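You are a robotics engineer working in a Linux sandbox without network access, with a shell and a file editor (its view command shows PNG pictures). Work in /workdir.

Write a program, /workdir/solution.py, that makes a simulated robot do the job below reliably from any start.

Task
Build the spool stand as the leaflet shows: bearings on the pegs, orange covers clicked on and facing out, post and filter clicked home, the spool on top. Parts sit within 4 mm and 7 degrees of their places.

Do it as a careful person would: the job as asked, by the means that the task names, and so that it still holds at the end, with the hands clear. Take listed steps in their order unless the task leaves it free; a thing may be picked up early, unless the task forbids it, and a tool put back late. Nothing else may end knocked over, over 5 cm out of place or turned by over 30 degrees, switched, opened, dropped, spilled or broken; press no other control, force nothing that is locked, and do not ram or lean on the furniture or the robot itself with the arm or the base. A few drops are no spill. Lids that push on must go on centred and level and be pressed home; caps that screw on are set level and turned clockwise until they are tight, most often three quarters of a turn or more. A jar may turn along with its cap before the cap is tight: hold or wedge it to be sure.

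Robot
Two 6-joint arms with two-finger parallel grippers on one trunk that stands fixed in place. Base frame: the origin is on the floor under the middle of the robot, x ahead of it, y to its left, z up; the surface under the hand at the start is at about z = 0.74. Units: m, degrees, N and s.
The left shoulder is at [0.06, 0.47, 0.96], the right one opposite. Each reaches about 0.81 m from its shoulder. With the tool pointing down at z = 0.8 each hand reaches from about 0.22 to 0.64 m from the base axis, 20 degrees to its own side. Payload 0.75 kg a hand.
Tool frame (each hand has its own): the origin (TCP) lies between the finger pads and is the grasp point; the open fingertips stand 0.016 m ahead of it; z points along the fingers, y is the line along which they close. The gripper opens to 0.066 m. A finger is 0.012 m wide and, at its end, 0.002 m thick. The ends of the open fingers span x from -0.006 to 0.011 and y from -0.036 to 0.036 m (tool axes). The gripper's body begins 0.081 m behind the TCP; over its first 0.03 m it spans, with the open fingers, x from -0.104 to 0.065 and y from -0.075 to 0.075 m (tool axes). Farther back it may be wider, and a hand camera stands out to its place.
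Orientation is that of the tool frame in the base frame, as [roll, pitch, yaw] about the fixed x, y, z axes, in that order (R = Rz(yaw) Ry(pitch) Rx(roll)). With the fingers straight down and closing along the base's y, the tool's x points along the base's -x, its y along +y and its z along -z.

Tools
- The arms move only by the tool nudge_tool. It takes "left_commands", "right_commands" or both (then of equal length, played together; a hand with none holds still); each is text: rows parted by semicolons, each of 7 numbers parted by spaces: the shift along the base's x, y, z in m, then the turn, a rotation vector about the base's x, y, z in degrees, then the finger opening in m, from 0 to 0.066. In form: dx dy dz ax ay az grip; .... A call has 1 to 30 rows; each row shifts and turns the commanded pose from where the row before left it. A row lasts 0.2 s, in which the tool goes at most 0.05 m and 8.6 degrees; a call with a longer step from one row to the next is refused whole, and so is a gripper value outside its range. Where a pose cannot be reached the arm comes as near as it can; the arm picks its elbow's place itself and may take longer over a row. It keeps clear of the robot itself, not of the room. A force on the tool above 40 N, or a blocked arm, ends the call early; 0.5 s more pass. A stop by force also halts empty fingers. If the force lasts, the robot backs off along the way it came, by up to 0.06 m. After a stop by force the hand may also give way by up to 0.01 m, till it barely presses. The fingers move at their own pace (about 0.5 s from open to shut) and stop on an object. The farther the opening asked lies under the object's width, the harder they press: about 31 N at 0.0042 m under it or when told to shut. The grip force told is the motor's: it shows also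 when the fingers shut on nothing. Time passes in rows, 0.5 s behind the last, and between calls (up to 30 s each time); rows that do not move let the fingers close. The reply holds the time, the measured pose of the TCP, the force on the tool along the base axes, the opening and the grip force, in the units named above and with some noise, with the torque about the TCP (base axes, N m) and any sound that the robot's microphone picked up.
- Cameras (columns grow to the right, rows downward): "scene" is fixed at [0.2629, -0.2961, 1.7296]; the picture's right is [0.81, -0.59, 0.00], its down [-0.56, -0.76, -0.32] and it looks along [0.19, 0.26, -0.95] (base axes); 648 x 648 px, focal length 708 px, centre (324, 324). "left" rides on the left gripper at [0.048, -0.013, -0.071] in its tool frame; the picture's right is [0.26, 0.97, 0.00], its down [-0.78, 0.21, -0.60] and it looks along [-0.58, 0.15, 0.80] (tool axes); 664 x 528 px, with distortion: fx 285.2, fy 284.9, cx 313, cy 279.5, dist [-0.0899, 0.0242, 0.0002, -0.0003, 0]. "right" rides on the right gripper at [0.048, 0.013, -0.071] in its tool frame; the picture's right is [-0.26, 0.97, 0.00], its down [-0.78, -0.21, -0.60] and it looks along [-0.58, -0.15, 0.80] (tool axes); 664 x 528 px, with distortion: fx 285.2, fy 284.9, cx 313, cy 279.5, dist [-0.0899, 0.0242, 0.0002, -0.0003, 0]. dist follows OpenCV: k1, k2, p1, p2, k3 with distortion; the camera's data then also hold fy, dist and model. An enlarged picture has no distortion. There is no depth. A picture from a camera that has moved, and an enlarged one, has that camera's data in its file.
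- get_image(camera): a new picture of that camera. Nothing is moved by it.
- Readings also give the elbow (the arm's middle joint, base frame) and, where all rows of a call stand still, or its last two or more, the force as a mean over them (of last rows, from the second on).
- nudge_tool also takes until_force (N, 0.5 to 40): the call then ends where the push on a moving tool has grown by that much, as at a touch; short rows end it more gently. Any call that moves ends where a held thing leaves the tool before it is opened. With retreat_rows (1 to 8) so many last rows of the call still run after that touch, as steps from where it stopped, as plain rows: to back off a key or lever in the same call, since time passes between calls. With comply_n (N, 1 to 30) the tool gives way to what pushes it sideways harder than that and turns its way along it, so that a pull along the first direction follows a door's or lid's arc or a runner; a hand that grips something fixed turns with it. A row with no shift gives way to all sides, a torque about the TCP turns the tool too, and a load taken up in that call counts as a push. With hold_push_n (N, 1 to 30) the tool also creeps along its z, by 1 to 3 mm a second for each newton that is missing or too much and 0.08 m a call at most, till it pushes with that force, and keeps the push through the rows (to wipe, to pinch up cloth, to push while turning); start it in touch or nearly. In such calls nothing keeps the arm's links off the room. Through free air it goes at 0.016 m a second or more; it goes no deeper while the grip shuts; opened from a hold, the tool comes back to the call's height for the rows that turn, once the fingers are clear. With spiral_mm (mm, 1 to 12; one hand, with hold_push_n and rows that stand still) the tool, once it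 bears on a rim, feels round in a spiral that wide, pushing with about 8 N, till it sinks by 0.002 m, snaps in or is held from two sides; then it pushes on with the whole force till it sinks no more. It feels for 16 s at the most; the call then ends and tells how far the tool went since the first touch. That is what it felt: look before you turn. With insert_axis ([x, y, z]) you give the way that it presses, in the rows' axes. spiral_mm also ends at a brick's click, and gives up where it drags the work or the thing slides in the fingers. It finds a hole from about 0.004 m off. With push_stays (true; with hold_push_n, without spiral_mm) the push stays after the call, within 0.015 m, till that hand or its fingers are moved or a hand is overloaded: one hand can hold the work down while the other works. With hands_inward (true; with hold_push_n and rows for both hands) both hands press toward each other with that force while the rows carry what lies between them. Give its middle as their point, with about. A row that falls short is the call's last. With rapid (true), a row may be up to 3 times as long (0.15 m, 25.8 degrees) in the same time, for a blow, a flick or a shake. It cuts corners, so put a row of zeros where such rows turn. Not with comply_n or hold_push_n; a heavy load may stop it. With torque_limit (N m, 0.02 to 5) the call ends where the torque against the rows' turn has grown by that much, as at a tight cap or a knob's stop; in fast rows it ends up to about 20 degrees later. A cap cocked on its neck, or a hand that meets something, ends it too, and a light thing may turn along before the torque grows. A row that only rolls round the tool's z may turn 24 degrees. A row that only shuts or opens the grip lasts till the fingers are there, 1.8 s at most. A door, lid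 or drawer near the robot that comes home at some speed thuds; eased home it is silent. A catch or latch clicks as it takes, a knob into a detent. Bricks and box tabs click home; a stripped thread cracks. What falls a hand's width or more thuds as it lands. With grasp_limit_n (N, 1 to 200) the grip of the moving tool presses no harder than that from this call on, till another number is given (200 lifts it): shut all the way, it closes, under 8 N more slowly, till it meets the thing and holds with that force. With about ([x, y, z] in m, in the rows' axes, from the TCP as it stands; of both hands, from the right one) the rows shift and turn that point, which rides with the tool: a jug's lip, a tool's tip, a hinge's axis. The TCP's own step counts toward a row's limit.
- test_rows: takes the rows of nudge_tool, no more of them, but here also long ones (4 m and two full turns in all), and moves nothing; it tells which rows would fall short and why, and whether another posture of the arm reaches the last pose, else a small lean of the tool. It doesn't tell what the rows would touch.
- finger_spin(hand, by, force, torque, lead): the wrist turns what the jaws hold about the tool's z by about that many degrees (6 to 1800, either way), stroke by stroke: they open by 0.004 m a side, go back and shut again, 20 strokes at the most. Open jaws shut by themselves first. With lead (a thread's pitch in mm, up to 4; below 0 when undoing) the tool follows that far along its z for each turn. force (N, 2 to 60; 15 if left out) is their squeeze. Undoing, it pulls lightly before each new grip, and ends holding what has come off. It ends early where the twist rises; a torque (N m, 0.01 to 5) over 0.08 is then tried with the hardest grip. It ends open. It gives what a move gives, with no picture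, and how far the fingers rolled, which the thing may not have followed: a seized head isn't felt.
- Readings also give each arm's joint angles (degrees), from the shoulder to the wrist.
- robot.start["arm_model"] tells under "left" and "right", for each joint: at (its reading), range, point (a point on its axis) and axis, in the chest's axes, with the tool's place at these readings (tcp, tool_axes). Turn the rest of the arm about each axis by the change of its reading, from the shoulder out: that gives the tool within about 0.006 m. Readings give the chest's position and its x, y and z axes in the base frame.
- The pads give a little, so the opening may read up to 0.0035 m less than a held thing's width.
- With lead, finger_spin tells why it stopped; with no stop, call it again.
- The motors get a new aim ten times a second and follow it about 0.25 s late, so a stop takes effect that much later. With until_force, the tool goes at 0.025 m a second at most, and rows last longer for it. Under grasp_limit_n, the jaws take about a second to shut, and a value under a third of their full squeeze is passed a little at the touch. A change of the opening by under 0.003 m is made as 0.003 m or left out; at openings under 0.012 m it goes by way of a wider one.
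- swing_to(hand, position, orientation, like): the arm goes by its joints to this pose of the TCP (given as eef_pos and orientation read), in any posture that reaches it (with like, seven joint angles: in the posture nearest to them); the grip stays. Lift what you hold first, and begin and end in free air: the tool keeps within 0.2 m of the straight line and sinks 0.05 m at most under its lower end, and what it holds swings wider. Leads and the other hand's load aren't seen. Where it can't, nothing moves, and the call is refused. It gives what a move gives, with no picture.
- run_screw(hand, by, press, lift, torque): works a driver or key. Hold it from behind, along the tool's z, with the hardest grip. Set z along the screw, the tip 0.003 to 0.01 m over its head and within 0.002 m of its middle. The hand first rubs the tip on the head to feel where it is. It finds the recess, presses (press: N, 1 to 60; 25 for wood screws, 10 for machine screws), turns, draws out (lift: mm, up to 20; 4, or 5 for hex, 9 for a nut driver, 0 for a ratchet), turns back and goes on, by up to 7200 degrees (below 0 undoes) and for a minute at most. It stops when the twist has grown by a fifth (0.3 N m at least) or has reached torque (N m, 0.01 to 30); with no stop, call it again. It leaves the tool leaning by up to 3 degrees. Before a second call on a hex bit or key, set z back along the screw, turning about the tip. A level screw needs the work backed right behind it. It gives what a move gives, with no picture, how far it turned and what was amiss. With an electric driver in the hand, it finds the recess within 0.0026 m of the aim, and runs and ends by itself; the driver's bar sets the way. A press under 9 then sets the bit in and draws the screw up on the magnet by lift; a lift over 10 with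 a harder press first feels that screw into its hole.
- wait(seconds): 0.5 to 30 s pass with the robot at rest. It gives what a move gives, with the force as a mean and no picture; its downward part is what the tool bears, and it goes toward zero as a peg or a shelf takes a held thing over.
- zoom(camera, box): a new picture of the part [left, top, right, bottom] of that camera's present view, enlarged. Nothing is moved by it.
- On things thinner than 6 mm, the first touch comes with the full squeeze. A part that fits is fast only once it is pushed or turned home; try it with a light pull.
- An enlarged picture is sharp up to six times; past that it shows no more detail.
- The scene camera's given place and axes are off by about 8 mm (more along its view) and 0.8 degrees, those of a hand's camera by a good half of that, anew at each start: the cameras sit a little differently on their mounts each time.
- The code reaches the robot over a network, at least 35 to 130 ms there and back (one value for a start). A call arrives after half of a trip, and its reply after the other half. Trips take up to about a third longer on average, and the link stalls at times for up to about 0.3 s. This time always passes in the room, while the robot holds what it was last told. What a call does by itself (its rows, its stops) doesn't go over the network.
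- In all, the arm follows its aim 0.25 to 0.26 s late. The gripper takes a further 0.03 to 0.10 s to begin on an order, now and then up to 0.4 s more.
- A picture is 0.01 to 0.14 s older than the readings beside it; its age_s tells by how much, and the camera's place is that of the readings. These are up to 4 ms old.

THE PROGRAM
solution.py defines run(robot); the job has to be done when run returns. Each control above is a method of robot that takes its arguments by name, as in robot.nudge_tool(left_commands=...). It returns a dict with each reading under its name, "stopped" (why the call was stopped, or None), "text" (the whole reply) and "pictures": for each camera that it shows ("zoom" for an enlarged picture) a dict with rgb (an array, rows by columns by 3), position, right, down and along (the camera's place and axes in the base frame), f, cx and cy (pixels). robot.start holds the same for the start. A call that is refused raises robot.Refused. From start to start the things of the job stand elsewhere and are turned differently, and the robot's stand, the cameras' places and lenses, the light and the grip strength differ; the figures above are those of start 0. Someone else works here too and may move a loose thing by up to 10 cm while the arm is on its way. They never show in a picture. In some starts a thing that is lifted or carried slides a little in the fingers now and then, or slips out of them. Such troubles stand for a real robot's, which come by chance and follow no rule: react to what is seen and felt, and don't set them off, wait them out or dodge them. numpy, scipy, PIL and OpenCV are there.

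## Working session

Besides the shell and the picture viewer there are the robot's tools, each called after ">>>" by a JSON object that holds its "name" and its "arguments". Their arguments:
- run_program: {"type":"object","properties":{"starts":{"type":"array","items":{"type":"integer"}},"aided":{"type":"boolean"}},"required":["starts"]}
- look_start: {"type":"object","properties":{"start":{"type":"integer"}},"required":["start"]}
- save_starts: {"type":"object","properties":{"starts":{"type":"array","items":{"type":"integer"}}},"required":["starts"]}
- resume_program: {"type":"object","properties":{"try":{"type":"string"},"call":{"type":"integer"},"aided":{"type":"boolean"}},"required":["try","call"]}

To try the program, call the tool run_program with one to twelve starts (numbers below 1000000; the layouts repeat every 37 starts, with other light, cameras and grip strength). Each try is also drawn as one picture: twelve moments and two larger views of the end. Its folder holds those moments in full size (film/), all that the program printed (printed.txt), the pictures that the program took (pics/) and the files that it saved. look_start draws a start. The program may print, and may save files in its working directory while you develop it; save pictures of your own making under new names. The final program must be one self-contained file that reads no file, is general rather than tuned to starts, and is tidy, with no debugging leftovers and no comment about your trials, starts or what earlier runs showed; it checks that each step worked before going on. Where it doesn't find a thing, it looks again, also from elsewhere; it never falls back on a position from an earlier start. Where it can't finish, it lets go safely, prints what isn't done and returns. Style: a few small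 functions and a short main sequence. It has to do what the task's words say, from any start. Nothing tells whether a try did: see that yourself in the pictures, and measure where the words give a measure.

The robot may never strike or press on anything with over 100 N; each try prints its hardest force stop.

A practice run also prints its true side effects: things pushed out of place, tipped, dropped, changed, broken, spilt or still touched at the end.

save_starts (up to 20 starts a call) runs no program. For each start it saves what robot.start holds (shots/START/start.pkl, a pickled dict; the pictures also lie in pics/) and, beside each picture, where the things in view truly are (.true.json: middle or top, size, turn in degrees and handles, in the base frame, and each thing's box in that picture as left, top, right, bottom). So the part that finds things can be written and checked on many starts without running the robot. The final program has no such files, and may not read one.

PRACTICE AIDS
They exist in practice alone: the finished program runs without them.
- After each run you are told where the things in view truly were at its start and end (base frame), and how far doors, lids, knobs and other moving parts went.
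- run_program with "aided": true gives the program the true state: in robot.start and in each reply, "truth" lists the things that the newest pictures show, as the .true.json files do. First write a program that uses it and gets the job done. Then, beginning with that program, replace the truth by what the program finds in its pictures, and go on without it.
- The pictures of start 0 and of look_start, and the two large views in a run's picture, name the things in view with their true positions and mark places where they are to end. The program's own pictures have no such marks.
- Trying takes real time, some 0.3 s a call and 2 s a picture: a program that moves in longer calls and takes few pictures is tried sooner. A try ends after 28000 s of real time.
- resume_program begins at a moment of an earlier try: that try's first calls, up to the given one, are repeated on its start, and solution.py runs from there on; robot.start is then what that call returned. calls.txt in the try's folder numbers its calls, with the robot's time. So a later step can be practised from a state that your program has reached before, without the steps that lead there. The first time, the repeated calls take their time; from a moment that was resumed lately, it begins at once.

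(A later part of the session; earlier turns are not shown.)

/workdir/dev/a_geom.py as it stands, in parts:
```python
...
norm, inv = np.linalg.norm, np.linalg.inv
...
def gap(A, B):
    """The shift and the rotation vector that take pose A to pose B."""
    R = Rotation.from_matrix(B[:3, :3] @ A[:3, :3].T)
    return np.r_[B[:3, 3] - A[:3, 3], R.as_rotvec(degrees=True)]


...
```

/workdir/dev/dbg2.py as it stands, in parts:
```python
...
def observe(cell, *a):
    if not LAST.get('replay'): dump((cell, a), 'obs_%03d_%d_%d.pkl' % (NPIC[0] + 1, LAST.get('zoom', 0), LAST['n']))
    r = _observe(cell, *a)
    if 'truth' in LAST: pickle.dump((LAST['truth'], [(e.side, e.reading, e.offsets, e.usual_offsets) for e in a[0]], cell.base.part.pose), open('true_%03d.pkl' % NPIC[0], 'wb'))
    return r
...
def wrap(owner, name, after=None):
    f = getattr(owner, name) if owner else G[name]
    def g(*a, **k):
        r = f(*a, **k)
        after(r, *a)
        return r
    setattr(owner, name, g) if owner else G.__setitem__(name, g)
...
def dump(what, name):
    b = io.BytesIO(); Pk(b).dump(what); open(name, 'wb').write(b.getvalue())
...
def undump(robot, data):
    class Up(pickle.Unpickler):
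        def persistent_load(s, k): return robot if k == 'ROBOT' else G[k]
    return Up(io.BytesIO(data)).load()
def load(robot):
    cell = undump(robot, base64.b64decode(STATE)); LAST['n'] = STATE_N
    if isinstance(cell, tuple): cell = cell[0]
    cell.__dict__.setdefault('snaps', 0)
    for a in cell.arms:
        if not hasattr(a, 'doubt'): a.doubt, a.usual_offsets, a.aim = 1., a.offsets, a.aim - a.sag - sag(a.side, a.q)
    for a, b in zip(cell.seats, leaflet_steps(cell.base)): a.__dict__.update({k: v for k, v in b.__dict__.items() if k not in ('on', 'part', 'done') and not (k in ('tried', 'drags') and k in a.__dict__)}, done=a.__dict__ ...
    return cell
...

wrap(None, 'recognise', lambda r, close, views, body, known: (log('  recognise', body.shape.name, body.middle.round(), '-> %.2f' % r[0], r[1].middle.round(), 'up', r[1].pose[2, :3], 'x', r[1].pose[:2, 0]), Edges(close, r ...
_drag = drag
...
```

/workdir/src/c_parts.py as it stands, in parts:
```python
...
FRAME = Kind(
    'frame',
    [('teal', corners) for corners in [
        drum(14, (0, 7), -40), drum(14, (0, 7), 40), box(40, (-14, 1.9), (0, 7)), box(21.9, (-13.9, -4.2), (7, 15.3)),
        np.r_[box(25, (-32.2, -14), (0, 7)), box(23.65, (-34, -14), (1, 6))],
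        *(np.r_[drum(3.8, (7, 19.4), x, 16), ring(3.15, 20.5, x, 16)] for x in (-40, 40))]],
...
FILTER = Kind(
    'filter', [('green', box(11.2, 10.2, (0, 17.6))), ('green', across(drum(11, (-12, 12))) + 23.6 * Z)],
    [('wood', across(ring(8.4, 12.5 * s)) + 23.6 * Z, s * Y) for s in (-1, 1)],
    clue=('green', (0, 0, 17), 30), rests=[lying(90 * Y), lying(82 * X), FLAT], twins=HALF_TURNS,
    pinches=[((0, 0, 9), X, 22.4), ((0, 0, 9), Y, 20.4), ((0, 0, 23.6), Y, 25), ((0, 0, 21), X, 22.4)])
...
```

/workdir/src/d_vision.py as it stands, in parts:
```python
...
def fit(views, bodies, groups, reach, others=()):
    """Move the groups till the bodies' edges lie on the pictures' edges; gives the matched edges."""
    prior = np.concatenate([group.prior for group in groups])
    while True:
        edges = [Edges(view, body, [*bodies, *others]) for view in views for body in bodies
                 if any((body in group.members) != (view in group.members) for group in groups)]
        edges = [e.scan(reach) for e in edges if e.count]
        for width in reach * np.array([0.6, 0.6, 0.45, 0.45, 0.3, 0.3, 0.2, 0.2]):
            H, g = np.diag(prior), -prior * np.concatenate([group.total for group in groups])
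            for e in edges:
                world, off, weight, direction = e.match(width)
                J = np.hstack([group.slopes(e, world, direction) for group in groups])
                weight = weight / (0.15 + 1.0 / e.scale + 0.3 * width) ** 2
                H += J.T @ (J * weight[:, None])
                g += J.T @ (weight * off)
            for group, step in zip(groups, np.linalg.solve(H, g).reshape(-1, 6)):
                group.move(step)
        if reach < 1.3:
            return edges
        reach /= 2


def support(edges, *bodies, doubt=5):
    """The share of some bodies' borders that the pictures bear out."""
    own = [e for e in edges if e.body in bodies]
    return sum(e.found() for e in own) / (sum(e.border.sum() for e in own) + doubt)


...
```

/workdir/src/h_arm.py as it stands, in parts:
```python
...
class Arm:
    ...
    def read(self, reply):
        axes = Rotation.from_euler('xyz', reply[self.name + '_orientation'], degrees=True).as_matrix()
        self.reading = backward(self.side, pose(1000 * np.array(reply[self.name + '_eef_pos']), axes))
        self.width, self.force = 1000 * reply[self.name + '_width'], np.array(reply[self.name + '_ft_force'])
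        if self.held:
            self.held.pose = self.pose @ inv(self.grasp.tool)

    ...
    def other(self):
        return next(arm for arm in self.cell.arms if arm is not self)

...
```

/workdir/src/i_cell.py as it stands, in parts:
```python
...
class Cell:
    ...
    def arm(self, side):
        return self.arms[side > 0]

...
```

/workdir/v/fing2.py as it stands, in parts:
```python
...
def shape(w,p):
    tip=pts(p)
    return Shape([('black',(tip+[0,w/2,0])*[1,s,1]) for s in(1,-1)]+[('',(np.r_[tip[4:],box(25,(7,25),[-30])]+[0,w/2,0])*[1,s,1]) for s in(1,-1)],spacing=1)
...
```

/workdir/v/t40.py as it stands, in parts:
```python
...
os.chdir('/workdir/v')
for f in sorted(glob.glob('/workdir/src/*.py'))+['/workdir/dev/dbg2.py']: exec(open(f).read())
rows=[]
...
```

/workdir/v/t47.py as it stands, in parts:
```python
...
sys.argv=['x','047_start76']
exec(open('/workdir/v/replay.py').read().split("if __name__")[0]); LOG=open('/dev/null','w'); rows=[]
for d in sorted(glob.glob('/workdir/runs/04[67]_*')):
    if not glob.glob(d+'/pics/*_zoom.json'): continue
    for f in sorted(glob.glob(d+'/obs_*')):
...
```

```bash
cd /workdir && cat > v/var.py <<'E'
# var.py OUT part/parts 'old=>new' ... : replays a fixed sample of observes with source patches
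import sys,os,glob,json,re
out=sys.argv[1]; os.chdir('/workdir/v')
S=''.join(open(f).read() for f in sorted(glob.glob('/workdir/src/*.py')))
for p in sys.argv[2:]:
    a,b=p.split('=>'); assert S.count(a)==1,a; S=S.replace(a,b)
exec(S)
h=open('/workdir/dev/dbg2.py').read(); exec(h[:h.index("wrap(None, 'recognise'")])
LOG=open(os.devnull,'w'); LAST['replay']=1; LAST['n']=0
def show(*a): pass
FILES={}
class Fake:
    def __init__(s,d,k): s.k=k; s.files=FILES.get(d) or FILES.setdefault(d,sorted(glob.glob(d+'/pics/*_zoom.json'),key=lambda f:int(os.path.basename(f).split('_')[0])))
    def zoom(s,**kw):
        f=s.files[s.k]; s.k+=1; p=json.load(open(f)); p['rgb']=cv2.imread(f[:-4]+'png')[...,::-1]; return {'pictures':{'zoom':p}}
res={}
for d in sorted(glob.glob('/workdir/runs/04[67]_*')):
    for i,f in enumerate(sorted(glob.glob(d+'/obs_*'))):
        cell,a=undump(Fake(d,int(os.path.basename(f).split('_')[2])),open(f,'rb').read()); arm=a[0][0]
        stand=bool(a[1]) and cell.base.part in a[1][0].members
        part=arm.held or arm.other.held or (cell.base.part if stand else a[1][0].members[0])
        what='stand' if stand else 'hold' if arm.held else 'over' if len(a[0])>1 else 'pick'
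        if not (what=='over' and part.shape in (FRAME,FILTER) or what=='pick' and part.shape is FILTER or i%(17 if stand else 9)==0): continue
        P=[x.pose for x in a[0]]; t=time.process_time()
        try: E=cell.observe(*a)
        except IndexError: continue
        own=[e for e in E if e.border.sum()>15]
        res[d[14:],int(os.path.basename(f)[4:7])]=dict(t=time.process_time()-t,key=(what,part.shape.name[:3] if not stand else '',min(a[3],18)),
            sup=np.mean([support([e],e.body,doubt=0) for e in own]),rot=max(norm(gap(p,x.pose)[3:]) for p,x in zip(P,a[0])),rel=inv((cell.base.part if stand else part).pose)@arm.pose)
pickle.dump(res,open(out,'wb'))
E
cat > v/varcmp.py <<'E'
import sys,pickle
exec(open('/workdir/src/a_geom.py').read())
R=[pickle.load(open('/workdir/v/'+f,'rb')) for f in sys.argv[1:]]; A=R[0]
print('time',*['%.0f'%sum(r['t'] for r in B.values()) for B in R])
for key in sorted({(a['key'][0],a['key'][1] if a['key'][1] in ('fra','fil') else '',a['key'][2]) for a in A.values()}):
    ks=[k for k,a in A.items() if (a['key'][0],a['key'][1] if a['key'][1] in ('fra','fil') else '',a['key'][2])==key]
    print(*key,len(ks),*['| %.3f %.2f r%.2f'%(np.nanmean([B[k]['sup'] for k in ks]),np.nanpercentile([B[k]['sup'] for k in ks],10),np.mean([B[k]['rot'] for k in ks])) for B in R])
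for B in R[1:]:
    d={k:B[k]['sup']-A[k]['sup'] for k in A}
    print('better',sum(v>.08 for v in d.values()),'worse',[(k[0][2:3]+k[0][9:],k[1],round(float(v),2)) for k,v in d.items() if v<-.08])
E
export OMP_NUM_THREADS=1 OPENBLAS_NUM_THREADS=1
(python3 v/var.py A.pkl & python3 v/var.py B.pkl '(0.15 + 1.0 / e.scale + 0.3 * width)=>(1.0 / e.scale + 1.0 * width + 0.5 * width ** 2)' & wait); python3 v/varcmp.py A.pkl B.pkl
```

```text
time 155 155
hold  2 32 | 0.969 0.95 r0.00 | 0.969 0.96 r0.00
hold fil 2 6 | 0.905 0.84 r0.00 | 0.918 0.85 r0.00
hold fra 2 3 | 0.911 0.87 r0.00 | 0.913 0.87 r0.00
over  2 12 | 0.903 0.81 r0.59 | 0.903 0.80 r0.56
over  5 11 | 0.971 0.95 r0.18 | 0.972 0.95 r0.16
over  18 8 | 0.863 0.79 r0.69 | 0.858 0.77 r0.66
over fil 2 19 | 0.811 0.66 r0.76 | 0.803 0.66 r0.68
over fil 5 22 | 0.869 0.58 r0.23 | 0.866 0.53 r0.17
over fil 18 22 | 0.918 0.88 r1.75 | 0.908 0.85 r1.29
over fra 2 39 | 0.792 0.64 r0.57 | 0.784 0.56 r0.51
over fra 5 40 | 0.851 0.70 r0.59 | 0.853 0.72 r0.50
over fra 18 40 | 0.895 0.81 r1.04 | 0.898 0.82 r0.88
pick  2 9 | 0.916 0.84 r0.06 | 0.916 0.84 r0.05
pick  5 14 | 0.959 0.88 r0.07 | 0.960 0.88 r0.06
pick  18 16 | 0.930 0.85 r0.49 | 0.930 0.85 r0.41
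pick fil 2 19 | 0.926 0.86 r0.30 | 0.919 0.83 r0.28
pick fil 5 20 | 0.939 0.88 r0.32 | 0.928 0.86 r0.24
pick fil 18 20 | 0.937 0.91 r1.27 | 0.944 0.91 r1.01
pick fra 2 1 | 0.919 0.92 r0.06 | 0.922 0.92 r0.06
pick fra 5 2 | 0.913 0.88 r0.15 | 0.913 0.88 r0.14
pick fra 18 15 | 0.790 0.36 r0.62 | 0.789 0.36 r0.57
stand  3 72 | 0.850 0.79 r0.10 | 0.851 0.79 r0.10
stand  4 27 | 0.843 0.76 r0.27 | 0.843 0.77 r0.24
stand  12 5 | 0.765 0.68 r0.22 | 0.787 0.71 r0.23
stand  18 28 | 0.844 0.73 r0.50 | 0.848 0.73 r0.48
better 4 worse [('638', 200, -0.13), ('638', 211, -0.09), ('639', 41, -0.1), ('776', 57, -0.17), ('781', 206, -0.14)]
```

```bash
cd /workdir && ls && wc -l src/*.py && diff -rq src old/src_i1
```

```text
dev
ed.py
lg.sh
log.txt
mk.sh
old
ov.sh
pics
runs
sh.py
shots
solution.py
src
start0
tools.py
v
   60 src/a_geom.py
  103 src/b_shapes.py
  115 src/c_parts.py
  265 src/d_vision.py
   49 src/e_kin.py
   93 src/f_survey.py
  287 src/g_plan.py
  165 src/h_arm.py
  156 src/i_cell.py
  350 src/j_skills.py
   71 src/k_main.py
 1714 total
```

```bash
cd /workdir && cat src/a_*.py src/b_*.py src/c_*.py
```

```text
import contextlib
import copy
import functools
import itertools

import cv2
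import numpy as np
from scipy.optimize import least_squares
from scipy.spatial import ConvexHull
from scipy.spatial.transform import Rotation

# ---------------------------------------------------------------- geometry
# Lengths are in mm and angles in degrees; a pose is a 4 x 4 matrix.

X, Y, Z = np.eye(3)
SAME = np.eye(4)
TABLE = 740.0
norm, inv = np.linalg.norm, np.linalg.inv


def unit(v):
    return np.asarray(v, float) / (norm(v, axis=-1, keepdims=True) + 1e-12)


def pose(at=(0, 0, 0), axes=np.eye(3)):
    T = np.eye(4)
    T[:3, :3], T[:3, 3] = axes, at
    return T


def turn(vector, about=(0, 0, 0)):
    R = cv2.Rodrigues(np.radians(np.asarray(vector, float)))[0]
    return pose(about - R @ np.asarray(about, float), R)


def facing(z, y, at=(0, 0, 0)):
    """The pose with this z axis and a y axis as near to the given one as can be."""
    z = unit(z)
    x = unit(np.cross(y, z))
    return pose(at, np.c_[x, np.cross(z, x), z])


def apply(T, points):
    return np.asarray(points, float) @ T[:3, :3].T + T[:3, 3]


def gap(A, B):
    """The shift and the rotation vector that take pose A to pose B."""
    R = Rotation.from_matrix(B[:3, :3] @ A[:3, :3].T)
    return np.r_[B[:3, 3] - A[:3, 3], R.as_rotvec(degrees=True)]


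def moved(T, step):
    return pose(T[:3, 3] + step[:3], turn(step[3:])[:3, :3] @ T[:3, :3])


def angle(a, b):
    return np.degrees(np.arccos(np.clip(unit(a) @ unit(b), -1, 1)))


# ------------------------------------------------------------------ shapes

def box(x, y, z):
    """Corners of a box; a single number stands for the range from minus to plus it."""
    return np.array(list(itertools.product(*[(-r, r) if np.isscalar(r) else r for r in (x, y, z)])), float)


def rectangle(x, y, z):
    return box(x, y, [z])[[0, 1, 3, 2]]


def ring(radius, z, x=0.0, sides=36):
    a = np.linspace(0, 2 * np.pi, sides, endpoint=False)
    return np.c_[x + radius * np.cos(a), radius * np.sin(a), np.full(sides, z)]


def drum(radius, z, x=0.0, sides=36):
    return np.vstack([ring(radius, h, x, sides) for h in z])


def along_edges(edges, spacing):
    """Rows of point, direction and whatever else is known of an edge, at even steps along each."""
    rows = []
    for a, b, *known in edges:
        n = max(1, round(norm(b - a) / spacing))
        rows.append(np.c_[a + np.outer((np.arange(n) + 0.5) / n, b - a), [np.hstack([unit(b - a), *known])] * n])
    return np.vstack(rows)


class Shape:
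    """Convex solids (colour, corners) with flat marks on them (colour, outline, normal)."""

    def __init__(self, solids, marks=(), spacing=1.5):
        self.colours = np.array([item[0] for item in [*solids, *marks]])
        self.corners = np.vstack([corners for _, corners in solids])
        self.low, self.high = self.corners.min(0), self.corners.max(0)
        self.middle = (self.low + self.high) / 2
        self.radius = norm(self.corners - self.middle, axis=1).max()
        self.planes, edges = [], []
        for k, (_, corners) in enumerate(solids):
            hull = ConvexHull(corners)
            normals = hull.equations[:, :3]
            self.planes.append(np.unique(hull.equations.round(4), axis=0))
            edges += [(*corners[np.delete(hull.simplices[i], side)], normals[i], normals[j], normals[i] + normals[j], k)
                      for (i, side), j in np.ndenumerate(hull.neighbors) if j > i and normals[i] @ normals[j] < 0.9999]
        self.skin = np.r_[self.corners, along_edges(edges, 2 * spacing)[:, :3]]
        for k, (_, outline, normal) in enumerate(marks, len(solids)):
            edges += [(a, b, normal, normal, unit(a - outline.mean(0)), k) for a, b in zip(outline, np.roll(outline, 1, 0))]
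        rows = along_edges(edges, spacing)
        for k, planes in enumerate(self.planes):
            buried = (rows[:, :3] @ planes[:, :3].T + planes[:, 3]).max(1) < 0.05
            rows = rows[~buried | (rows[:, -1] == k) | (rows[:, -1] >= len(solids))]
        self.points, self.tangents, self.n1, self.n2, self.outward = np.split(rows[:, :-1], 5, axis=1)
        self.colour, self.printed = self.colours[rows[:, -1].astype(int)], rows[:, -1] >= len(solids)

    def distance(self, points, limit):
        """How near the points come to the solids (own axes), at most the limit."""
        near = points[((points > self.low - limit) & (points < self.high + limit)).all(1)]
        if not len(near):
            return limit
        return min(limit, *((near @ planes[:, :3].T + planes[:, 3]).max(1).min() for planes in self.planes))

    def hides(self, eye, points):
        """Which points lie behind one of the solids as seen from the eye (own axes)."""
        hidden = np.zeros(len(points), bool)
        rays = points - eye
        ends = 1 - 0.6 / norm(rays, axis=1)
        for planes in self.planes:
            height = planes[:, :3] @ eye + planes[:, 3] + 0.05
            slope = rays @ planes[:, :3].T
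            t = -height / np.where(abs(slope) < 1e-9, 1e-9, slope)
            enter = np.where(slope < 0, t, 0).max(1, initial=0)
            hidden |= (height.max() > 0) & (enter < np.minimum(np.where(slope >= 0, t, 1).min(1, initial=1), ends))
        return hidden


class Body:
    """A shape at a pose."""

    def __init__(self, shape, at=None):
        self.shape, self.pose = shape, at

    @property
    def middle(self):
        return apply(self.pose, self.shape.middle)


def shift_all(bodies, change):
    for body in bodies:
        body.pose = change @ body.pose


def clearance(these, those, limit):
    """The least distance between two sets of bodies, at most the limit."""
    for a, b in itertools.product(these, those):
        if norm(a.middle - b.middle) < a.shape.radius + b.shape.radius + limit:
            T = inv(a.pose) @ b.pose
            limit = b.shape.distance(apply(inv(T), a.shape.skin), a.shape.distance(apply(T, b.shape.skin), limit))
            if limit < 0:
                break
    return limit


# ------------------------------------------------------------------- parts

def lying(rotation, height=0.0):
    return turn(rotation), height


FLAT = lying(0 * X)


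class Kind(Shape):
    """A shape that can be looked for.

    clue: a colour, where that is on the part, and about how wide it shows.
    rests: each way in which it may lie, the usual one first, as a turn and a height over the table.
    twins: turns that leave it the same.
    pinches: a point, an axis and a width at which fingers can hold it. depths: how far their tips go past that point.
    sure: the share of its outline that has to show from afar. yaws: the headings at which it is looked for.
    """

    def __init__(self, name, solids, marks=(), clue=None, rests=(FLAT,), twins=(SAME,), pinches=(), depths=(1, 3, 6),
                 sure=0.4, yaws=range(0, 360, 10), spacing=1.5):
        super().__init__(solids, marks, spacing)
        self.name, self.clue, self.sure, self.yaws = name, clue, sure, yaws
        self.twins, self.pinches, self.depths = twins, pinches, depths
        self.rests = [pose((TABLE + height - apply(T, self.corners)[:, 2].min()) * Z) @ T for T, height in rests]


def on_sheet(outline):
    return apply(pose([0, -96.5, 0]) @ turn(54.3 * X), outline)


def across(points):
    return points[:, [0, 2, 1]]


HALF_TURNS, HALF_ROUND = (SAME, turn(180 * Z)), range(0, 180, 10)
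SHEET = turn(54.3 * X)[:3, 2]

BASE = Kind(
    'base',
    [('wood', box(70, (-119.8, 74.9), (3.5, 15))), ('black', box(26.5, 32, (15, 33.4))),
     ('black', box(14, (-107.3, -85.3), (15, 29.4)))],
    [('any', rectangle(5.1, 26.9, 33.4) + 13.25 * s * X, Z) for s in (-1, 1)]
    + [('any', rectangle(9.75, 6.7, 29.4) - 96.3 * Y, Z)],
    clue=('black', (0, 0, 28), 62), rests=[lying(0 * X, 3.5)], pinches=[((0, 0, 28), X, 53)], depths=[4], sure=0.5, spacing=2)
FRAME = Kind(
    'frame',
    [('teal', corners) for corners in [
        drum(14, (0, 7), -40), drum(14, (0, 7), 40), box(40, (-14, 1.9), (0, 7)), box(21.9, (-13.9, -4.2), (7, 15.3)),
        np.r_[box(25, (-32.2, -14), (0, 7)), box(23.65, (-34, -14), (1, 6))],
        *(np.r_[drum(3.8, (7, 19.4), x, 16), ring(3.15, 20.5, x, 16)] for x in (-40, 40))]],
    clue=('teal', (0, -10, 7), 56), rests=[FLAT, lying(155 * X), lying(-90 * X), lying(-129 * X)],
    pinches=[((0, -24, 5.5), X, 50), ((0, -16, 5.5), Y, 36), ((0, -8, 7.6), Z, 15.3), ((0, -25, 3.5), Z, 7),
             *(((s * x, 0, 5.5), turn(s * slant * Z)[:3, 1], 28) for s in (-1, 1) for x, slant in ((39, 0), (40, 25)))])
COVER = Kind(
    'cover', [('orange', np.r_[drum(14, (0, 9), -40), drum(14, (0, 9), 40)])],
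    [('any', ring(radius, 9, x), Z) for x in (-40, 40) for radius in (7.7, 8.7)],
    clue=('orange', (0, 0, 6), 56), rests=[lying(a * X) for a in (0, 180, 90, -90)], twins=HALF_TURNS, yaws=HALF_ROUND,
    pinches=[((x, 0, 6), Y, 28) for x in (-35, 0, 35)] + [((0, y, 4.5), Z, 9) for y in (-9, 9)])
BEARING = Kind(
    'bearing', [('steel', drum(11, (-3.5, 3.5)))],
    [(colour, ring(radius, 3.5 * s), s * Z) for s in (-1, 1) for colour, radius in (('red', 9.3), ('steel', 6))],
    clue=('red', (0, 0, 3.5), 12), rests=[FLAT, lying(90 * X)], yaws=range(0, 180, 20),
    twins=[turn(a * Z) @ flip for a in range(0, 360, 15) for flip in (SAME, turn(180 * X))],
    pinches=[((0, 0, z), X, 22) for z in (0, 2.5)], depths=(3, 5.5), sure=0.28)
POST = Kind(
    'post',
    [('white', box(11, 8, (14, 58))), ('white', box(8, 5, (0, 14))),
     ('white', np.r_[box(6, 3.25, (58, 67)), box(5.2, 2.45, (58, 68.5))])],
    clue=('grey', (0, 0, 36), 36), rests=[lying(90 * X), lying(90 * Y)], twins=HALF_TURNS,
    pinches=[((0, 0, z), axis, width) for z in (50, 25) for axis, width in ((X, 22), (Y, 16))])
FILTER = Kind(
    'filter', [('green', box(11.2, 10.2, (0, 17.6))), ('green', across(drum(11, (-12, 12))) + 23.6 * Z)],
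    [('wood', across(ring(8.4, 12.5 * s)) + 23.6 * Z, s * Y) for s in (-1, 1)],
    clue=('green', (0, 0, 17), 30), rests=[lying(90 * Y), lying(82 * X), FLAT], twins=HALF_TURNS,
    pinches=[((0, 0, 9), X, 22.4), ((0, 0, 9), Y, 20.4), ((0, 0, 23.6), Y, 25), ((0, 0, 21), X, 22.4)])
SPOOL = Kind(
    'spool',
    [('dark', drum(70, (19.65, 22.5), 0, 72)), ('dark', drum(70, (-22.5, -19.65), 0, 72)),
     ('purple', drum(58, (-19.65, 19.65), 0, 72))],
    [('any', ring(26, 22.5 * s), s * Z) for s in (-1, 1)],
    clue=('purple', (0, 0, 0), 60), rests=[lying(90 * X, 7), lying(90 * X), FLAT], twins=(SAME, turn(180 * Y)),
    pinches=[((0, 52, 0), Z, 45)], depths=[6], spacing=3)
RACK = Kind('rack', [('black', box(98, 18, (0, 5)))] + [('', drum(6, (5, 12), x, 8)) for x in (-78, -26, 26, 78)],
            clue=('black', (0, 0, 5), 78), yaws=HALF_ROUND, twins=HALF_TURNS, spacing=3)
HOLDER_SOLIDS = [('dull', box(25, 25, (0, 5))), ('dull', box(14, 11, (5, 19)))]
HOLDER = Kind('holder', HOLDER_SOLIDS)
HELD_POST = Kind('post in its holder', [*HOLDER_SOLIDS, ('white', box(11, 8, (19, 63.5))), ('white', box(6, 3.25, (63.5, 74)))],
                 clue=('grey', (0, 0, 15), 56), yaws=HALF_ROUND)
CHOCK = Kind('chock', [('', box(55, 36, (0, 20)))], spacing=4)
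LEAFLET = Kind(
    'leaflet', [('pale', np.r_[on_sheet(box(210, (0, 326), [0])), box(210, [96.5], [0])])],
    [('black', on_sheet(rectangle((104, 171), (27, 67), 0)), SHEET), ('wood', on_sheet(rectangle((79, 174), (10, 84), 0)), SHEET),
     ('black', on_sheet(ring(23, 0) + [-19, 66, 0]), SHEET), ('black', on_sheet(ring(16, 0) + [-147, 59, 0]), SHEET)],
    clue=('purple', on_sheet([-24, 68, 0]), 18), yaws=range(-130, -46, 4), spacing=8)

SHELVES = {BASE: 15, RACK: 12}
STAND = Body(Shape([('', box((-100, 172), 500, (700, 834)))], spacing=10), SAME)
NEIGHBOUR = Shape([('', box((200, 900), (0, 400), (700, 805)))], spacing=10)
WRIST = Shape([('', box((120, 330), 38, 38))], spacing=6)
PALM = Shape([('', corners) for corners in [
    box((-25, 35), 80, (-109, -75)), box((35, 70), 31, (-105, -65)), box((-117, -57), 32, (-140, -87)),
    box((-57, -20), 20, (-135, -76)), box(43, 40, (-240, -104))]], spacing=4)
PADS, EYE = pose([3.6, 0, 12]), np.array([48, 0, -71])


@functools.cache
def fingers(opening):
    sections = [box(x, np.add(y, opening / 2), [z]) for x, y, z in [
        ((-1.4, 8.6), (0, 2), 16), ((-14.1, 15.7), (3.5, 17.5), -20), ((-17, 17.3), (4.3, 21), -28),
        ((-27, 28), (6, 25.5), -48), (20, (6.5, 25.5), -72)]]
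    pieces = [('black', sections[:2]), ('', sections[1:3]), ('', sections[2:])]
    return Shape([(colour, np.vstack(piece) * [1, s, 1]) for colour, piece in pieces for s in (-1, 1)])
```

```bash
cd /workdir && cat src/d_*.py src/e_*.py src/f_*.py
```

```text
# ------------------------------------------------------------------ vision

# Hue, tolerance and least chroma of each colour, where the table counts as neutral.
HUES = {'red': (26, 14, 0.12), 'orange': (52, 12, 0.14), 'wood': (85, 38, 0.035), 'green': (165, 26, 0.15),
        'teal': (206, 24, 0.13), 'grey': (250, 45, 0.025), 'purple': (290, 18, 0.12)}


def ramp(x, low, high):
    return np.clip((x - low) / (high - low), 0, 1)


class View:
    """A picture without distortion, with the pose of its camera and the fingers in front of it."""

    def __init__(self, picture, table_colour, at, mount, fingers):
        self.rgb = np.float32(picture['rgb'] / table_colour)
        self.soft = cv2.GaussianBlur(self.rgb, (0, 0), 0.7)
        self.f, self.centre = picture['f'], np.array([picture['cx'], picture['cy']]) - 0.5
        self.size = np.array(self.rgb.shape[1::-1])
        self.pose, self.mount, self.fingers = at, mount, fingers
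        self.maps = {}

    def project(self, points):
        local = apply(inv(self.pose), points)
        depth = np.maximum(local[..., 2:], 1.0)
        return self.f * local[..., :2] / depth + self.centre, depth[..., 0]

    def onto(self, pixel, height):
        """Where the ray through a pixel comes down to this height."""
        ray = self.pose[:3, :3] @ np.r_[(pixel - self.centre) / self.f, 1]
        return self.pose[:3, 3] + ray * (height - self.pose[2, 3]) / min(ray[2], -1e-3)

    def likeness(self, colour):
        """How much each pixel looks like a colour, from 0 to 1."""
        if colour not in self.maps:
            rgb = self.soft
            if colour == 'grey':
                rgb = rgb / (cv2.medianBlur(np.uint8(np.clip(rgb, 0, 1.7) * 150), 121) / 150 + 0.01)
            r, g, b = np.moveaxis(rgb / (rgb.sum(2, keepdims=True) + 0.15), 2, 0)
            chroma = (r - g) / 2 ** 0.5 + 1j * (r + g - 2 * b) / 6 ** 0.5
            lit = ramp(self.soft.max(2), 0.25, 0.4)
            if colour in HUES:
                hue, tolerance, least = HUES[colour]
                off = abs(np.angle(chroma * np.exp(-1j * np.radians(hue)), deg=True))
                like = ramp(off / tolerance, 1.3, 0.7) * ramp(abs(chroma) / least, 0.5, 1) * (lit if least < 0.1 else 1)
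                like = np.maximum(like, 0.5 * self.likeness('pale')) if colour == 'wood' else like
            elif colour in ('black', 'dark'):
                like = ramp(rgb.max(2) - 0.27 * (colour == 'dark'), 0.7, 0.4)
            elif colour == 'pale':
                like = ramp(abs(chroma), 0.14, 0.09) * lit
            elif colour in ('white', 'dull'):
                like = self.likeness('pale') * (ramp(rgb[..., 2], -0.3, 1.35) if colour == 'white' else ramp(rgb[..., 0], 1.3, 0.5))
            else:
                like = 1 - self.likeness('red') if colour == 'steel' else np.ones_like(lit)
            self.maps[colour] = np.float32(like)
        return self.maps[colour]


def sample(image, spots):
    return cv2.remap(image, np.float32(spots), None, cv2.INTER_LINEAR, borderMode=cv2.BORDER_REPLICATE)


def in_front(view, body, others):
    """Those of the others that may hide some of a body."""
    eye = view.pose[:3, 3]
    ray = body.middle - eye
    return [other for other in others for way in [other.middle - eye]
            if norm(way - ray * np.clip(way @ ray / (ray @ ray), 0, 1)) < other.shape.radius + body.shape.radius]


class Edges:
    """The edge points of a body that a view should show."""

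    def __init__(self, view, body, others=()):
        self.view, self.body, shape = view, body, body.shape
        rays = unit(apply(inv(body.pose), view.pose[:3, 3]) - shape.points)
        c1, c2 = (rays * shape.n1).sum(1), (rays * shape.n2).sum(1)
        crease = (np.minimum(c1, c2) > 0.1) & (((shape.n1 * shape.n2).sum(1) < 0.85) | shape.printed)
        index = np.flatnonzero(((c1 * c2 < 0) & ~shape.printed | crease) & (shape.colour != ''))
        self.whole = len(index)
        world = apply(body.pose, shape.points[index])
        pixel, depth = view.project(world)
        shown = ((pixel > 3) & (pixel < view.size - 4)).all(1) & (depth > 15)
        for other in {body, *in_front(view, body, [*others, Body(view.fingers, view.pose @ inv(view.mount))])}:
            back = inv(other.pose)
            shown[shown] = ~other.shape.hides(apply(back, view.pose[:3, 3]), apply(back, world[shown]))
        index, world, self.pixel = index[shown], world[shown], pixel[shown]
        self.points, self.colour, self.count = shape.points[index], shape.colour[index], len(index)
        self.border = (~crease | shape.printed)[index] & (self.colour != 'any')
        self.scale = view.f / np.median(depth[shown]) if self.count else 1.0
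        self.along, outward = (unit(view.project(world + 0.1 * v[index] @ body.pose[:3, :3].T)[0] - self.pixel)
                               for v in (shape.tangents, shape.outward))
        self.normal = self.along[:, ::-1] * [1, -1]
        self.normal *= np.where((self.normal * outward).sum(1) < 0, -1, 1)[:, None]

    def likeness(self, spots, chosen=slice(None)):
        """How much the picture has each point's own colour at that point's row of spots."""
        like = np.zeros(spots.shape[:2], np.float32)
        for colour in set(self.colour[chosen]):
            own = self.colour[chosen] == colour
            like[own] = sample(self.view.likeness(colour), spots[own])
        return like

    def contrast(self, shifts, step):
        """The mean contrast across the borders for each of some shifts across the picture."""
        chosen = np.flatnonzero(self.border)[::1 + self.border.sum() // 90]
        sides = [np.float32(self.pixel[chosen, None] + self.scale * (shifts + way * step * self.normal[chosen, None])) for way in (-1, 1)]
        inner, outer = (self.likeness(side, chosen) for side in sides)
        change = np.square(np.subtract(*(sample(self.view.soft, side) for side in sides))) @ np.ones(3, np.float32)
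        least = np.where(self.colour[chosen, None] == 'steel', 0, -1)
        return (np.maximum(inner - outer, least) + 0.5 * inner * outer * change / (change + 0.15 ** 2)).mean(0)

    def scan(self, reach):
        """Note the picture's edges within reach of each point."""
        self.step = step = max(1.0, reach * self.scale / 14)
        n = max(5, int(reach * self.scale / step)) + 4
        offsets = step * np.arange(-n, n + 1)
        spots = self.pixel[:, None] + offsets[:, None] * self.normal[:, None]
        soft = cv2.GaussianBlur(self.view.rgb, (0, 0), 0.8 * step)
        strip = np.mean([sample(soft, spots + k * step * self.along[:, None]) for k in (-1.5, 0, 1.5)], 0)
        slope = norm(strip[:, 2:] - strip[:, :-2], axis=2)
        before, peak, after = slope[:, 1:-3], slope[:, 2:-2], slope[:, 3:-1]
        self.offsets = offsets[3:-3] + step * np.clip((after - before) / (4 * peak - 2 * before - 2 * after + 1e-6), -0.5, 0.5)
        like = self.likeness(spots)
        inner, outer = like[:, :-6], like[:, 6:]
        self.strength = (peak > before) * (peak >= after) * peak ** 2 / (peak ** 2 + 0.06 ** 2) * inner * np.where(
            self.border[:, None], 1 - 0.6 * outer, 0.5 * outer)
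        return self

    def match(self, width):
        """For each point: where it is, how far its edge lies off, a weight, and the direction of that."""
        view = self.view
        world = apply(self.body.pose, self.points)
        pixel, depth = view.project(world)
        off = self.offsets - ((pixel - self.pixel) * self.normal).sum(1)[:, None]
        weights = self.strength * np.exp(-0.5 * (off / max(width * self.scale, 0.8 * self.step)) ** 2)
        total = weights.sum(1)
        slant = -((pixel - view.centre) * self.normal).sum(1) / view.f
        off = (weights * off).sum(1) / (total + 1e-9) * depth / view.f
        return world, off, total / (total + 0.25), np.c_[self.normal, slant] @ view.pose[:3, :3].T

    def found(self):
        """How many of the border points lie on an edge of the picture."""
        return int(np.sum(self.match(0.3)[2][self.border] > 0.4))


class Group:
    """Bodies and views that move as one; the spread is how far they may be off along and about the pivot's axes."""

    def __init__(self, members, pivot, spread):
        self.members, self.pivot, self.total = members, pivot, np.zeros(6)
        self.prior = (np.asarray(spread, float) + 1e-4) ** -2

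    def move(self, step):
        self.total = self.total + step
        shift_all(self.members, self.pivot @ moved(SAME, step) @ inv(self.pivot))

    def shift(self, way):
        self.move(np.r_[way @ self.pivot[:3, :3], 0, 0, 0])

    def slopes(self, edges, points, directions):
        """How each kind of move takes edge points along their directions, as their view sees it."""
        axes, sign = self.pivot[:3, :3], (edges.body in self.members) - (edges.view in self.members)
        return sign * np.c_[directions @ axes, np.radians(np.cross(points - self.pivot[:3, 3], directions)) @ axes]


def fit(views, bodies, groups, reach, others=()):
    """Move the groups till the bodies' edges lie on the pictures' edges; gives the matched edges."""
    prior = np.concatenate([group.prior for group in groups])
    while True:
        edges = [Edges(view, body, [*bodies, *others]) for view in views for body in bodies
                 if any((body in group.members) != (view in group.members) for group in groups)]
        edges = [e.scan(reach) for e in edges if e.count]
        for width in reach * np.array([0.6, 0.6, 0.45, 0.45, 0.3, 0.3, 0.2, 0.2]):
            H, g = np.diag(prior), -prior * np.concatenate([group.total for group in groups])
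            for e in edges:
                world, off, weight, direction = e.match(width)
                J = np.hstack([group.slopes(e, world, direction) for group in groups])
                weight = weight / (0.15 + 1.0 / e.scale + 0.3 * width) ** 2
                H += J.T @ (J * weight[:, None])
                g += J.T @ (weight * off)
            for group, step in zip(groups, np.linalg.solve(H, g).reshape(-1, 6)):
                group.move(step)
        if reach < 1.3:
            return edges
        reach /= 2


def support(edges, *bodies, doubt=5):
    """The share of some bodies' borders that the pictures bear out."""
    own = [e for e in edges if e.body in bodies]
    return sum(e.found() for e in own) / (sum(e.border.sum() for e in own) + doubt)


def merit(edges):
    """A score by which to choose between fits: it gains with each edge point that is found and loses with each other."""
    return sum((e.match(0.3)[2] - 0.35).sum() for e in edges)


def best_fit(views, body, group, starts, others):
    """Fit a body from one starting step after another till the views bear it out well, and keep the best fit."""
    first, results = body.pose, []
    for start in starts:
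        body.pose, group.total = first, np.zeros(6)
        group.move(start)
        group.shift(align(views[0], [body], 4, others)[1])
        edges = fit(views, [body], [group], 2, others)
        results.append((merit(edges) - 3 * (group.prior @ group.total ** 2) ** 0.5, support(edges, body), body.pose, group.total))
        _, share, body.pose, group.total = max(results, key=lambda r: r[0])
        if share > 0.8 - 0.013 * len(results):
            return


def align(view, bodies, reach, others=()):
    """The shift of bodies across the picture at which their colours suit it best, as (contrast, shift)."""
    edges = [e for body in bodies for e in [Edges(view, body, [*bodies, *others])] if e.border.sum() > 7]
    if not edges:
        return 0.0, np.zeros(3)
    shifts = np.stack(np.meshgrid(*[np.linspace(-reach, reach, 17)] * 2), 2).reshape(-1, 2)
    contrast = np.average([e.contrast(shifts, max(1.0, reach / 8)) for e in edges], 0, [e.border.sum() ** 0.5 for e in edges])
    best = np.argmax(contrast - 0.03 * norm(shifts, axis=1) / reach)
    return contrast[best], view.pose[:3, :2] @ shifts[best]


def ground(spot, known):
    """How far over the table the base or the rack would hold a thing at this spot."""
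    for body in known:
        own = apply(inv(body.pose), spot)
        if body.shape in SHELVES and ((body.shape.low < own) & (own < body.shape.high))[:2].all():
            return SHELVES[body.shape]
    return 0


def resting(view, kind, rests, pixel, point, known):
    """For each way of lying, the poses at all headings at which a point of a thing shows at a pixel."""
    for rest, height in itertools.product(rests, (0, *SHELVES.values())):
        own = apply(rest, point)
        spot = view.onto(pixel, own[2] + height)
        if ground(spot, known) == height:
            yield [turn(yaw * Z, spot) @ pose(spot - own) @ rest for yaw in kind.yaws]


def patches(view, kind, rests, known):
    """The resting poses of a kind at the patches of its colour that have about its size."""
    colour, point, size = kind.clue
    _, _, stats, centres = cv2.connectedComponentsWithStats(np.uint8(view.likeness(colour) > 0.5))
    for area, centre in zip(stats[1:, 4], centres[1:]):
        for guesses in resting(view, kind, rests, centre, point, known) if area > 12 else []:
            spot = apply(guesses[0], point)
            width = area ** 0.5 * view.project(spot)[1] / view.f
            taken = any(other.shape.distance(apply(inv(other.pose), [spot]), 5) < 1 for other in known)
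            if 0.45 < width / size < 1.8 and 200 < spot[0] < 850 and -780 < spot[1] < 430 and not taken:
                yield guesses


def sightings(view, kind, places, spread, known=(), count=1):
    """The matched edges of a thing for the headings at which it suits each of some places best."""
    reach = np.clip(0.5 * kind.radius, 8, kind.clue[2])
    for guesses in places:
        contrast, shifts = zip(*(align(view, [Body(kind, guess)], reach, known) for guess in guesses))
        peaks = np.flatnonzero(contrast >= np.maximum(0.1, np.maximum(np.roll(contrast, 1), np.roll(contrast, -1))))
        for k in sorted(peaks, key=lambda k: -contrast[k])[:count]:
            middle = apply(guesses[k], kind.middle)
            body = Body(kind, pose(view.onto(view.project(middle + shifts[k])[0], middle[2]) - middle) @ guesses[k])
            yield from fit([view], [body], [Group([body], pose(body.middle), spread)], max(3, kind.radius / 7), known)


# -------------------------------------------------------------- kinematics

LIMITS = np.array([[-175, 175], [-100, 68], [27, 172], [-165, 165], [10, 118], [-165, 165]], float)
UPPER_ARM, ELBOW_BEND, FOREARM, HAND = 305.94, 11.31, 300.0, 199.8
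WEIGHTS, GIVE = np.array([0, 0, 2.08, 0, -0.41, 0, 1]) / 1.745, np.array([0, 0.17, 0.2, 0.21, 0.03, 0])
TOOL = pose(HAND * X, np.c_[-Z, Y, X])


def shoulder(side):
    """The side is 1 for the right arm and -1 for the left."""
    return np.array([59.7, -470.0 * side, 960.2])


def links(side, q):
    """The poses of an arm's six links and of its tool."""
    steps = [pose(shoulder(side)) @ turn(side * q[0] * Z), turn(q[1] * Y), pose([60, 0, 300]) @ turn((q[2] - 90) * Y),
             turn(side * q[3] * X), pose(FOREARM * X) @ turn(q[4] * Y), turn(side * q[5] * X), TOOL]
    return list(itertools.accumulate(steps, np.matmul))


def forward(side, q):
    return links(side, q)[-1]


def backward(side, T):
    """The joint angles for a tool pose, with the elbow up; nearly stretched out if it is too far."""
    wrist = T[:3, 3] - HAND * T[:3, 2] - shoulder(side)
    d, a, b = min(norm(wrist), 600.5), UPPER_ARM, FOREARM
    heading = np.degrees(np.arctan2(wrist[1], wrist[0]))
    rise, near, bend = np.degrees(np.arccos(np.clip(
        [unit(wrist)[2], (a * a + d * d - b * b) / (2 * a * d), (a * a + b * b - d * d) / (2 * a * b)], -1, 1)))
    R = (turn(heading * Z) @ turn((rise - near - bend + 90) * Y))[:3, :3].T @ T[:3, :3] @ TOOL[:3, :3].T
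    wrist = [side * np.arctan2(R[1, 0], -R[2, 0]), np.arccos(np.clip(R[0, 0], -1, 1)), side * np.arctan2(R[0, 1], R[0, 2])]
    return np.r_[side * heading, rise - near - ELBOW_BEND, 180 + ELBOW_BEND - bend, np.degrees(wrist)]


def sag(side, q):
    """How far the arm's weight pulls each joint from its aim."""
    heights = np.array([[link[2, 3] for link in links(side, q + step)] for step in np.eye(7, 6)]) @ WEIGHTS
    return GIVE * (heights[6] - heights[:6])


def strain(side, T):
    """A cost that grows as a tool pose takes the joints to their limits."""
    q = backward(side, T)
    slack = np.minimum(q - LIMITS[:, 0], LIMITS[:, 1] - q)
    return np.exp(-slack / 12).sum() + (q[3] / 150) ** 2 + (q[5] / 300) ** 2 if slack.min() > 0 else np.inf


# ------------------------------------------------------------------ survey

ON_TABLE = [10, 10, 0, 0, 0, 8]
COUNTS = {BASE: 1, SPOOL: 1, RACK: 1, FRAME: 2, COVER: 2}


def landmarks(views):
    """The clear sightings in views that may be centimetres off, as (edges, thing, twin)."""
    seen = []
    for kind, count in COUNTS.items():
        found = [e for view in views for e in sightings(view, kind, patches(view, kind, kind.rests[:1], []), [20, 20, 20, 5, 5, 10])
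                 if e.count > 0.6 * e.whole and angle(e.body.pose[2, :3], kind.rests[0][2, :3]) < 12]
        things = []
        for e in sorted(found, key=lambda e: -support([e], e.body)):
            if support([e], e.body) < 0.75:
                break
            alike = [(norm(gap(thing.pose, e.body.pose @ twin) * [1, 1, 0, 0, 0, 1.5]), thing, twin)
                     for thing in things for twin in kind.twins]
            distance, thing, twin = min(alike, key=lambda a: a[0], default=(np.inf, None, None))
            if distance < 60:
                seen.append((e, thing, twin))
            elif len(things) < count:
                own = e.body.pose @ inv(kind.rests[0])
                yaw = np.degrees(np.arctan2(own[1, 1], own[0, 1])) - 90
                things.append(Body(kind, pose(e.body.pose[:3, 3] * [1, 1, 0]) @ turn(yaw * Z) @ kind.rests[0]))
                seen.append((e, things[-1], SAME))
    return seen


def calibrate(arms, views):
    """Find how far each joint is from its reading: all views have to agree on what lies where on the table."""
    marks = []
    for e, thing, twin in landmarks(views):
        world, off, weight, _ = e.match(0.3)
        pixel, depth = e.view.project(world)
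        pixel += (off * e.view.f / depth)[:, None] * e.normal
        marks.append((e, thing, apply(inv(twin), e.points), pixel, 8 * weight / e.count ** 0.5))
    things = {thing: thing.pose for _, thing, *_ in marks}
    spread = np.r_[np.tile([1.0, 0.8, 0.8, 2.5, 1.5, 2.5], 2), np.tile([1, 1, 1, 0.2, 0.2, 0.2], len(views)), np.full(3 * len(things), 100)]

    def misfit(x):
        offsets, shakes, slides = np.split(x * spread, [12, 12 + 6 * len(views)])
        for arm, offset in zip(arms, offsets.reshape(2, 6)):
            arm.offsets = arm.usual_offsets = offset
        for view, shake in zip(views, shakes.reshape(-1, 6)):
            view.pose = moved(forward(view.arm.side, view.reading + view.arm.offsets) @ view.mount, shake)
        for (thing, start), (dx, dy, yaw) in zip(things.items(), slides.reshape(-1, 3)):
            thing.pose = moved(start, [dx, dy, 0, 0, 0, yaw])
        return np.concatenate([x, *(((e.view.project(apply(thing.pose, points))[0] - pixel) * e.normal).sum(1) * weight
                                    for e, thing, points, pixel, weight in marks)])
    misfit(least_squares(misfit, np.zeros(len(spread)), loss='soft_l1', max_nfev=25).x)


def fit_all(views, body, others):
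    """Fit a body on the table to all views, each of which may be a little off; gives the matched edges."""
    views = [copy.copy(view) for view in views]
    groups = [Group([view], pose(body.middle), [1, 1, 1, 0.3, 0.3, 0.3]) for view in views]
    return fit(views, [body], [Group([body], pose(body.middle), ON_TABLE), *groups], 4, others)


def confirm(views, body, others):
    """Fit a body on the table, and give the share of it that the views bear out."""
    edges = fit_all(views, body, others)
    return support(edges, body, doubt=0.5 * max([e.whole for e in edges], default=1))


def plausible(edges, known):
    """Whether enough of a sighted thing is in view, and it isn't inside a known one."""
    return edges.count > 0.4 * edges.whole and clearance([edges.body], known, 0) > -2 - edges.body.shape.radius / 15


def find(views, kind, rests, known):
    """The things of a kind that the views show, as (support, body), best first."""
    found = [(confirm(views, e.body, known), e.body) for view in views
             for e in sightings(view, kind, patches(view, kind, rests, known), ON_TABLE, known)
             if support([e], e.body) > 0.25 and plausible(e, known)]
    best = []
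    for share, body in sorted(found, key=lambda f: -f[0]):
        if all(norm((body.middle - other.middle)[:2]) > 15 for _, other in best):
            best.append((share, body))
    return best


def recognise(close, views, body, known):
    """From an enlarged view of something that was found, and the others: how it lies, as (support, body)."""
    kind = body.shape
    places = resting(close, kind, kind.rests, close.project(body.middle)[0], kind.middle, known)
    seen = [e for e in sightings(close, kind, places, ON_TABLE, known, 3) if plausible(e, known)]
    fits = [fit_all([close, *views], e.body, known) for e in sorted(seen, key=lambda e: -merit([e]))[:3]]
    best = max(filter(None, fits), key=merit, default=None)
    return (support(best[:1], best[0].body), best[0].body) if best else (0.0, body)
```

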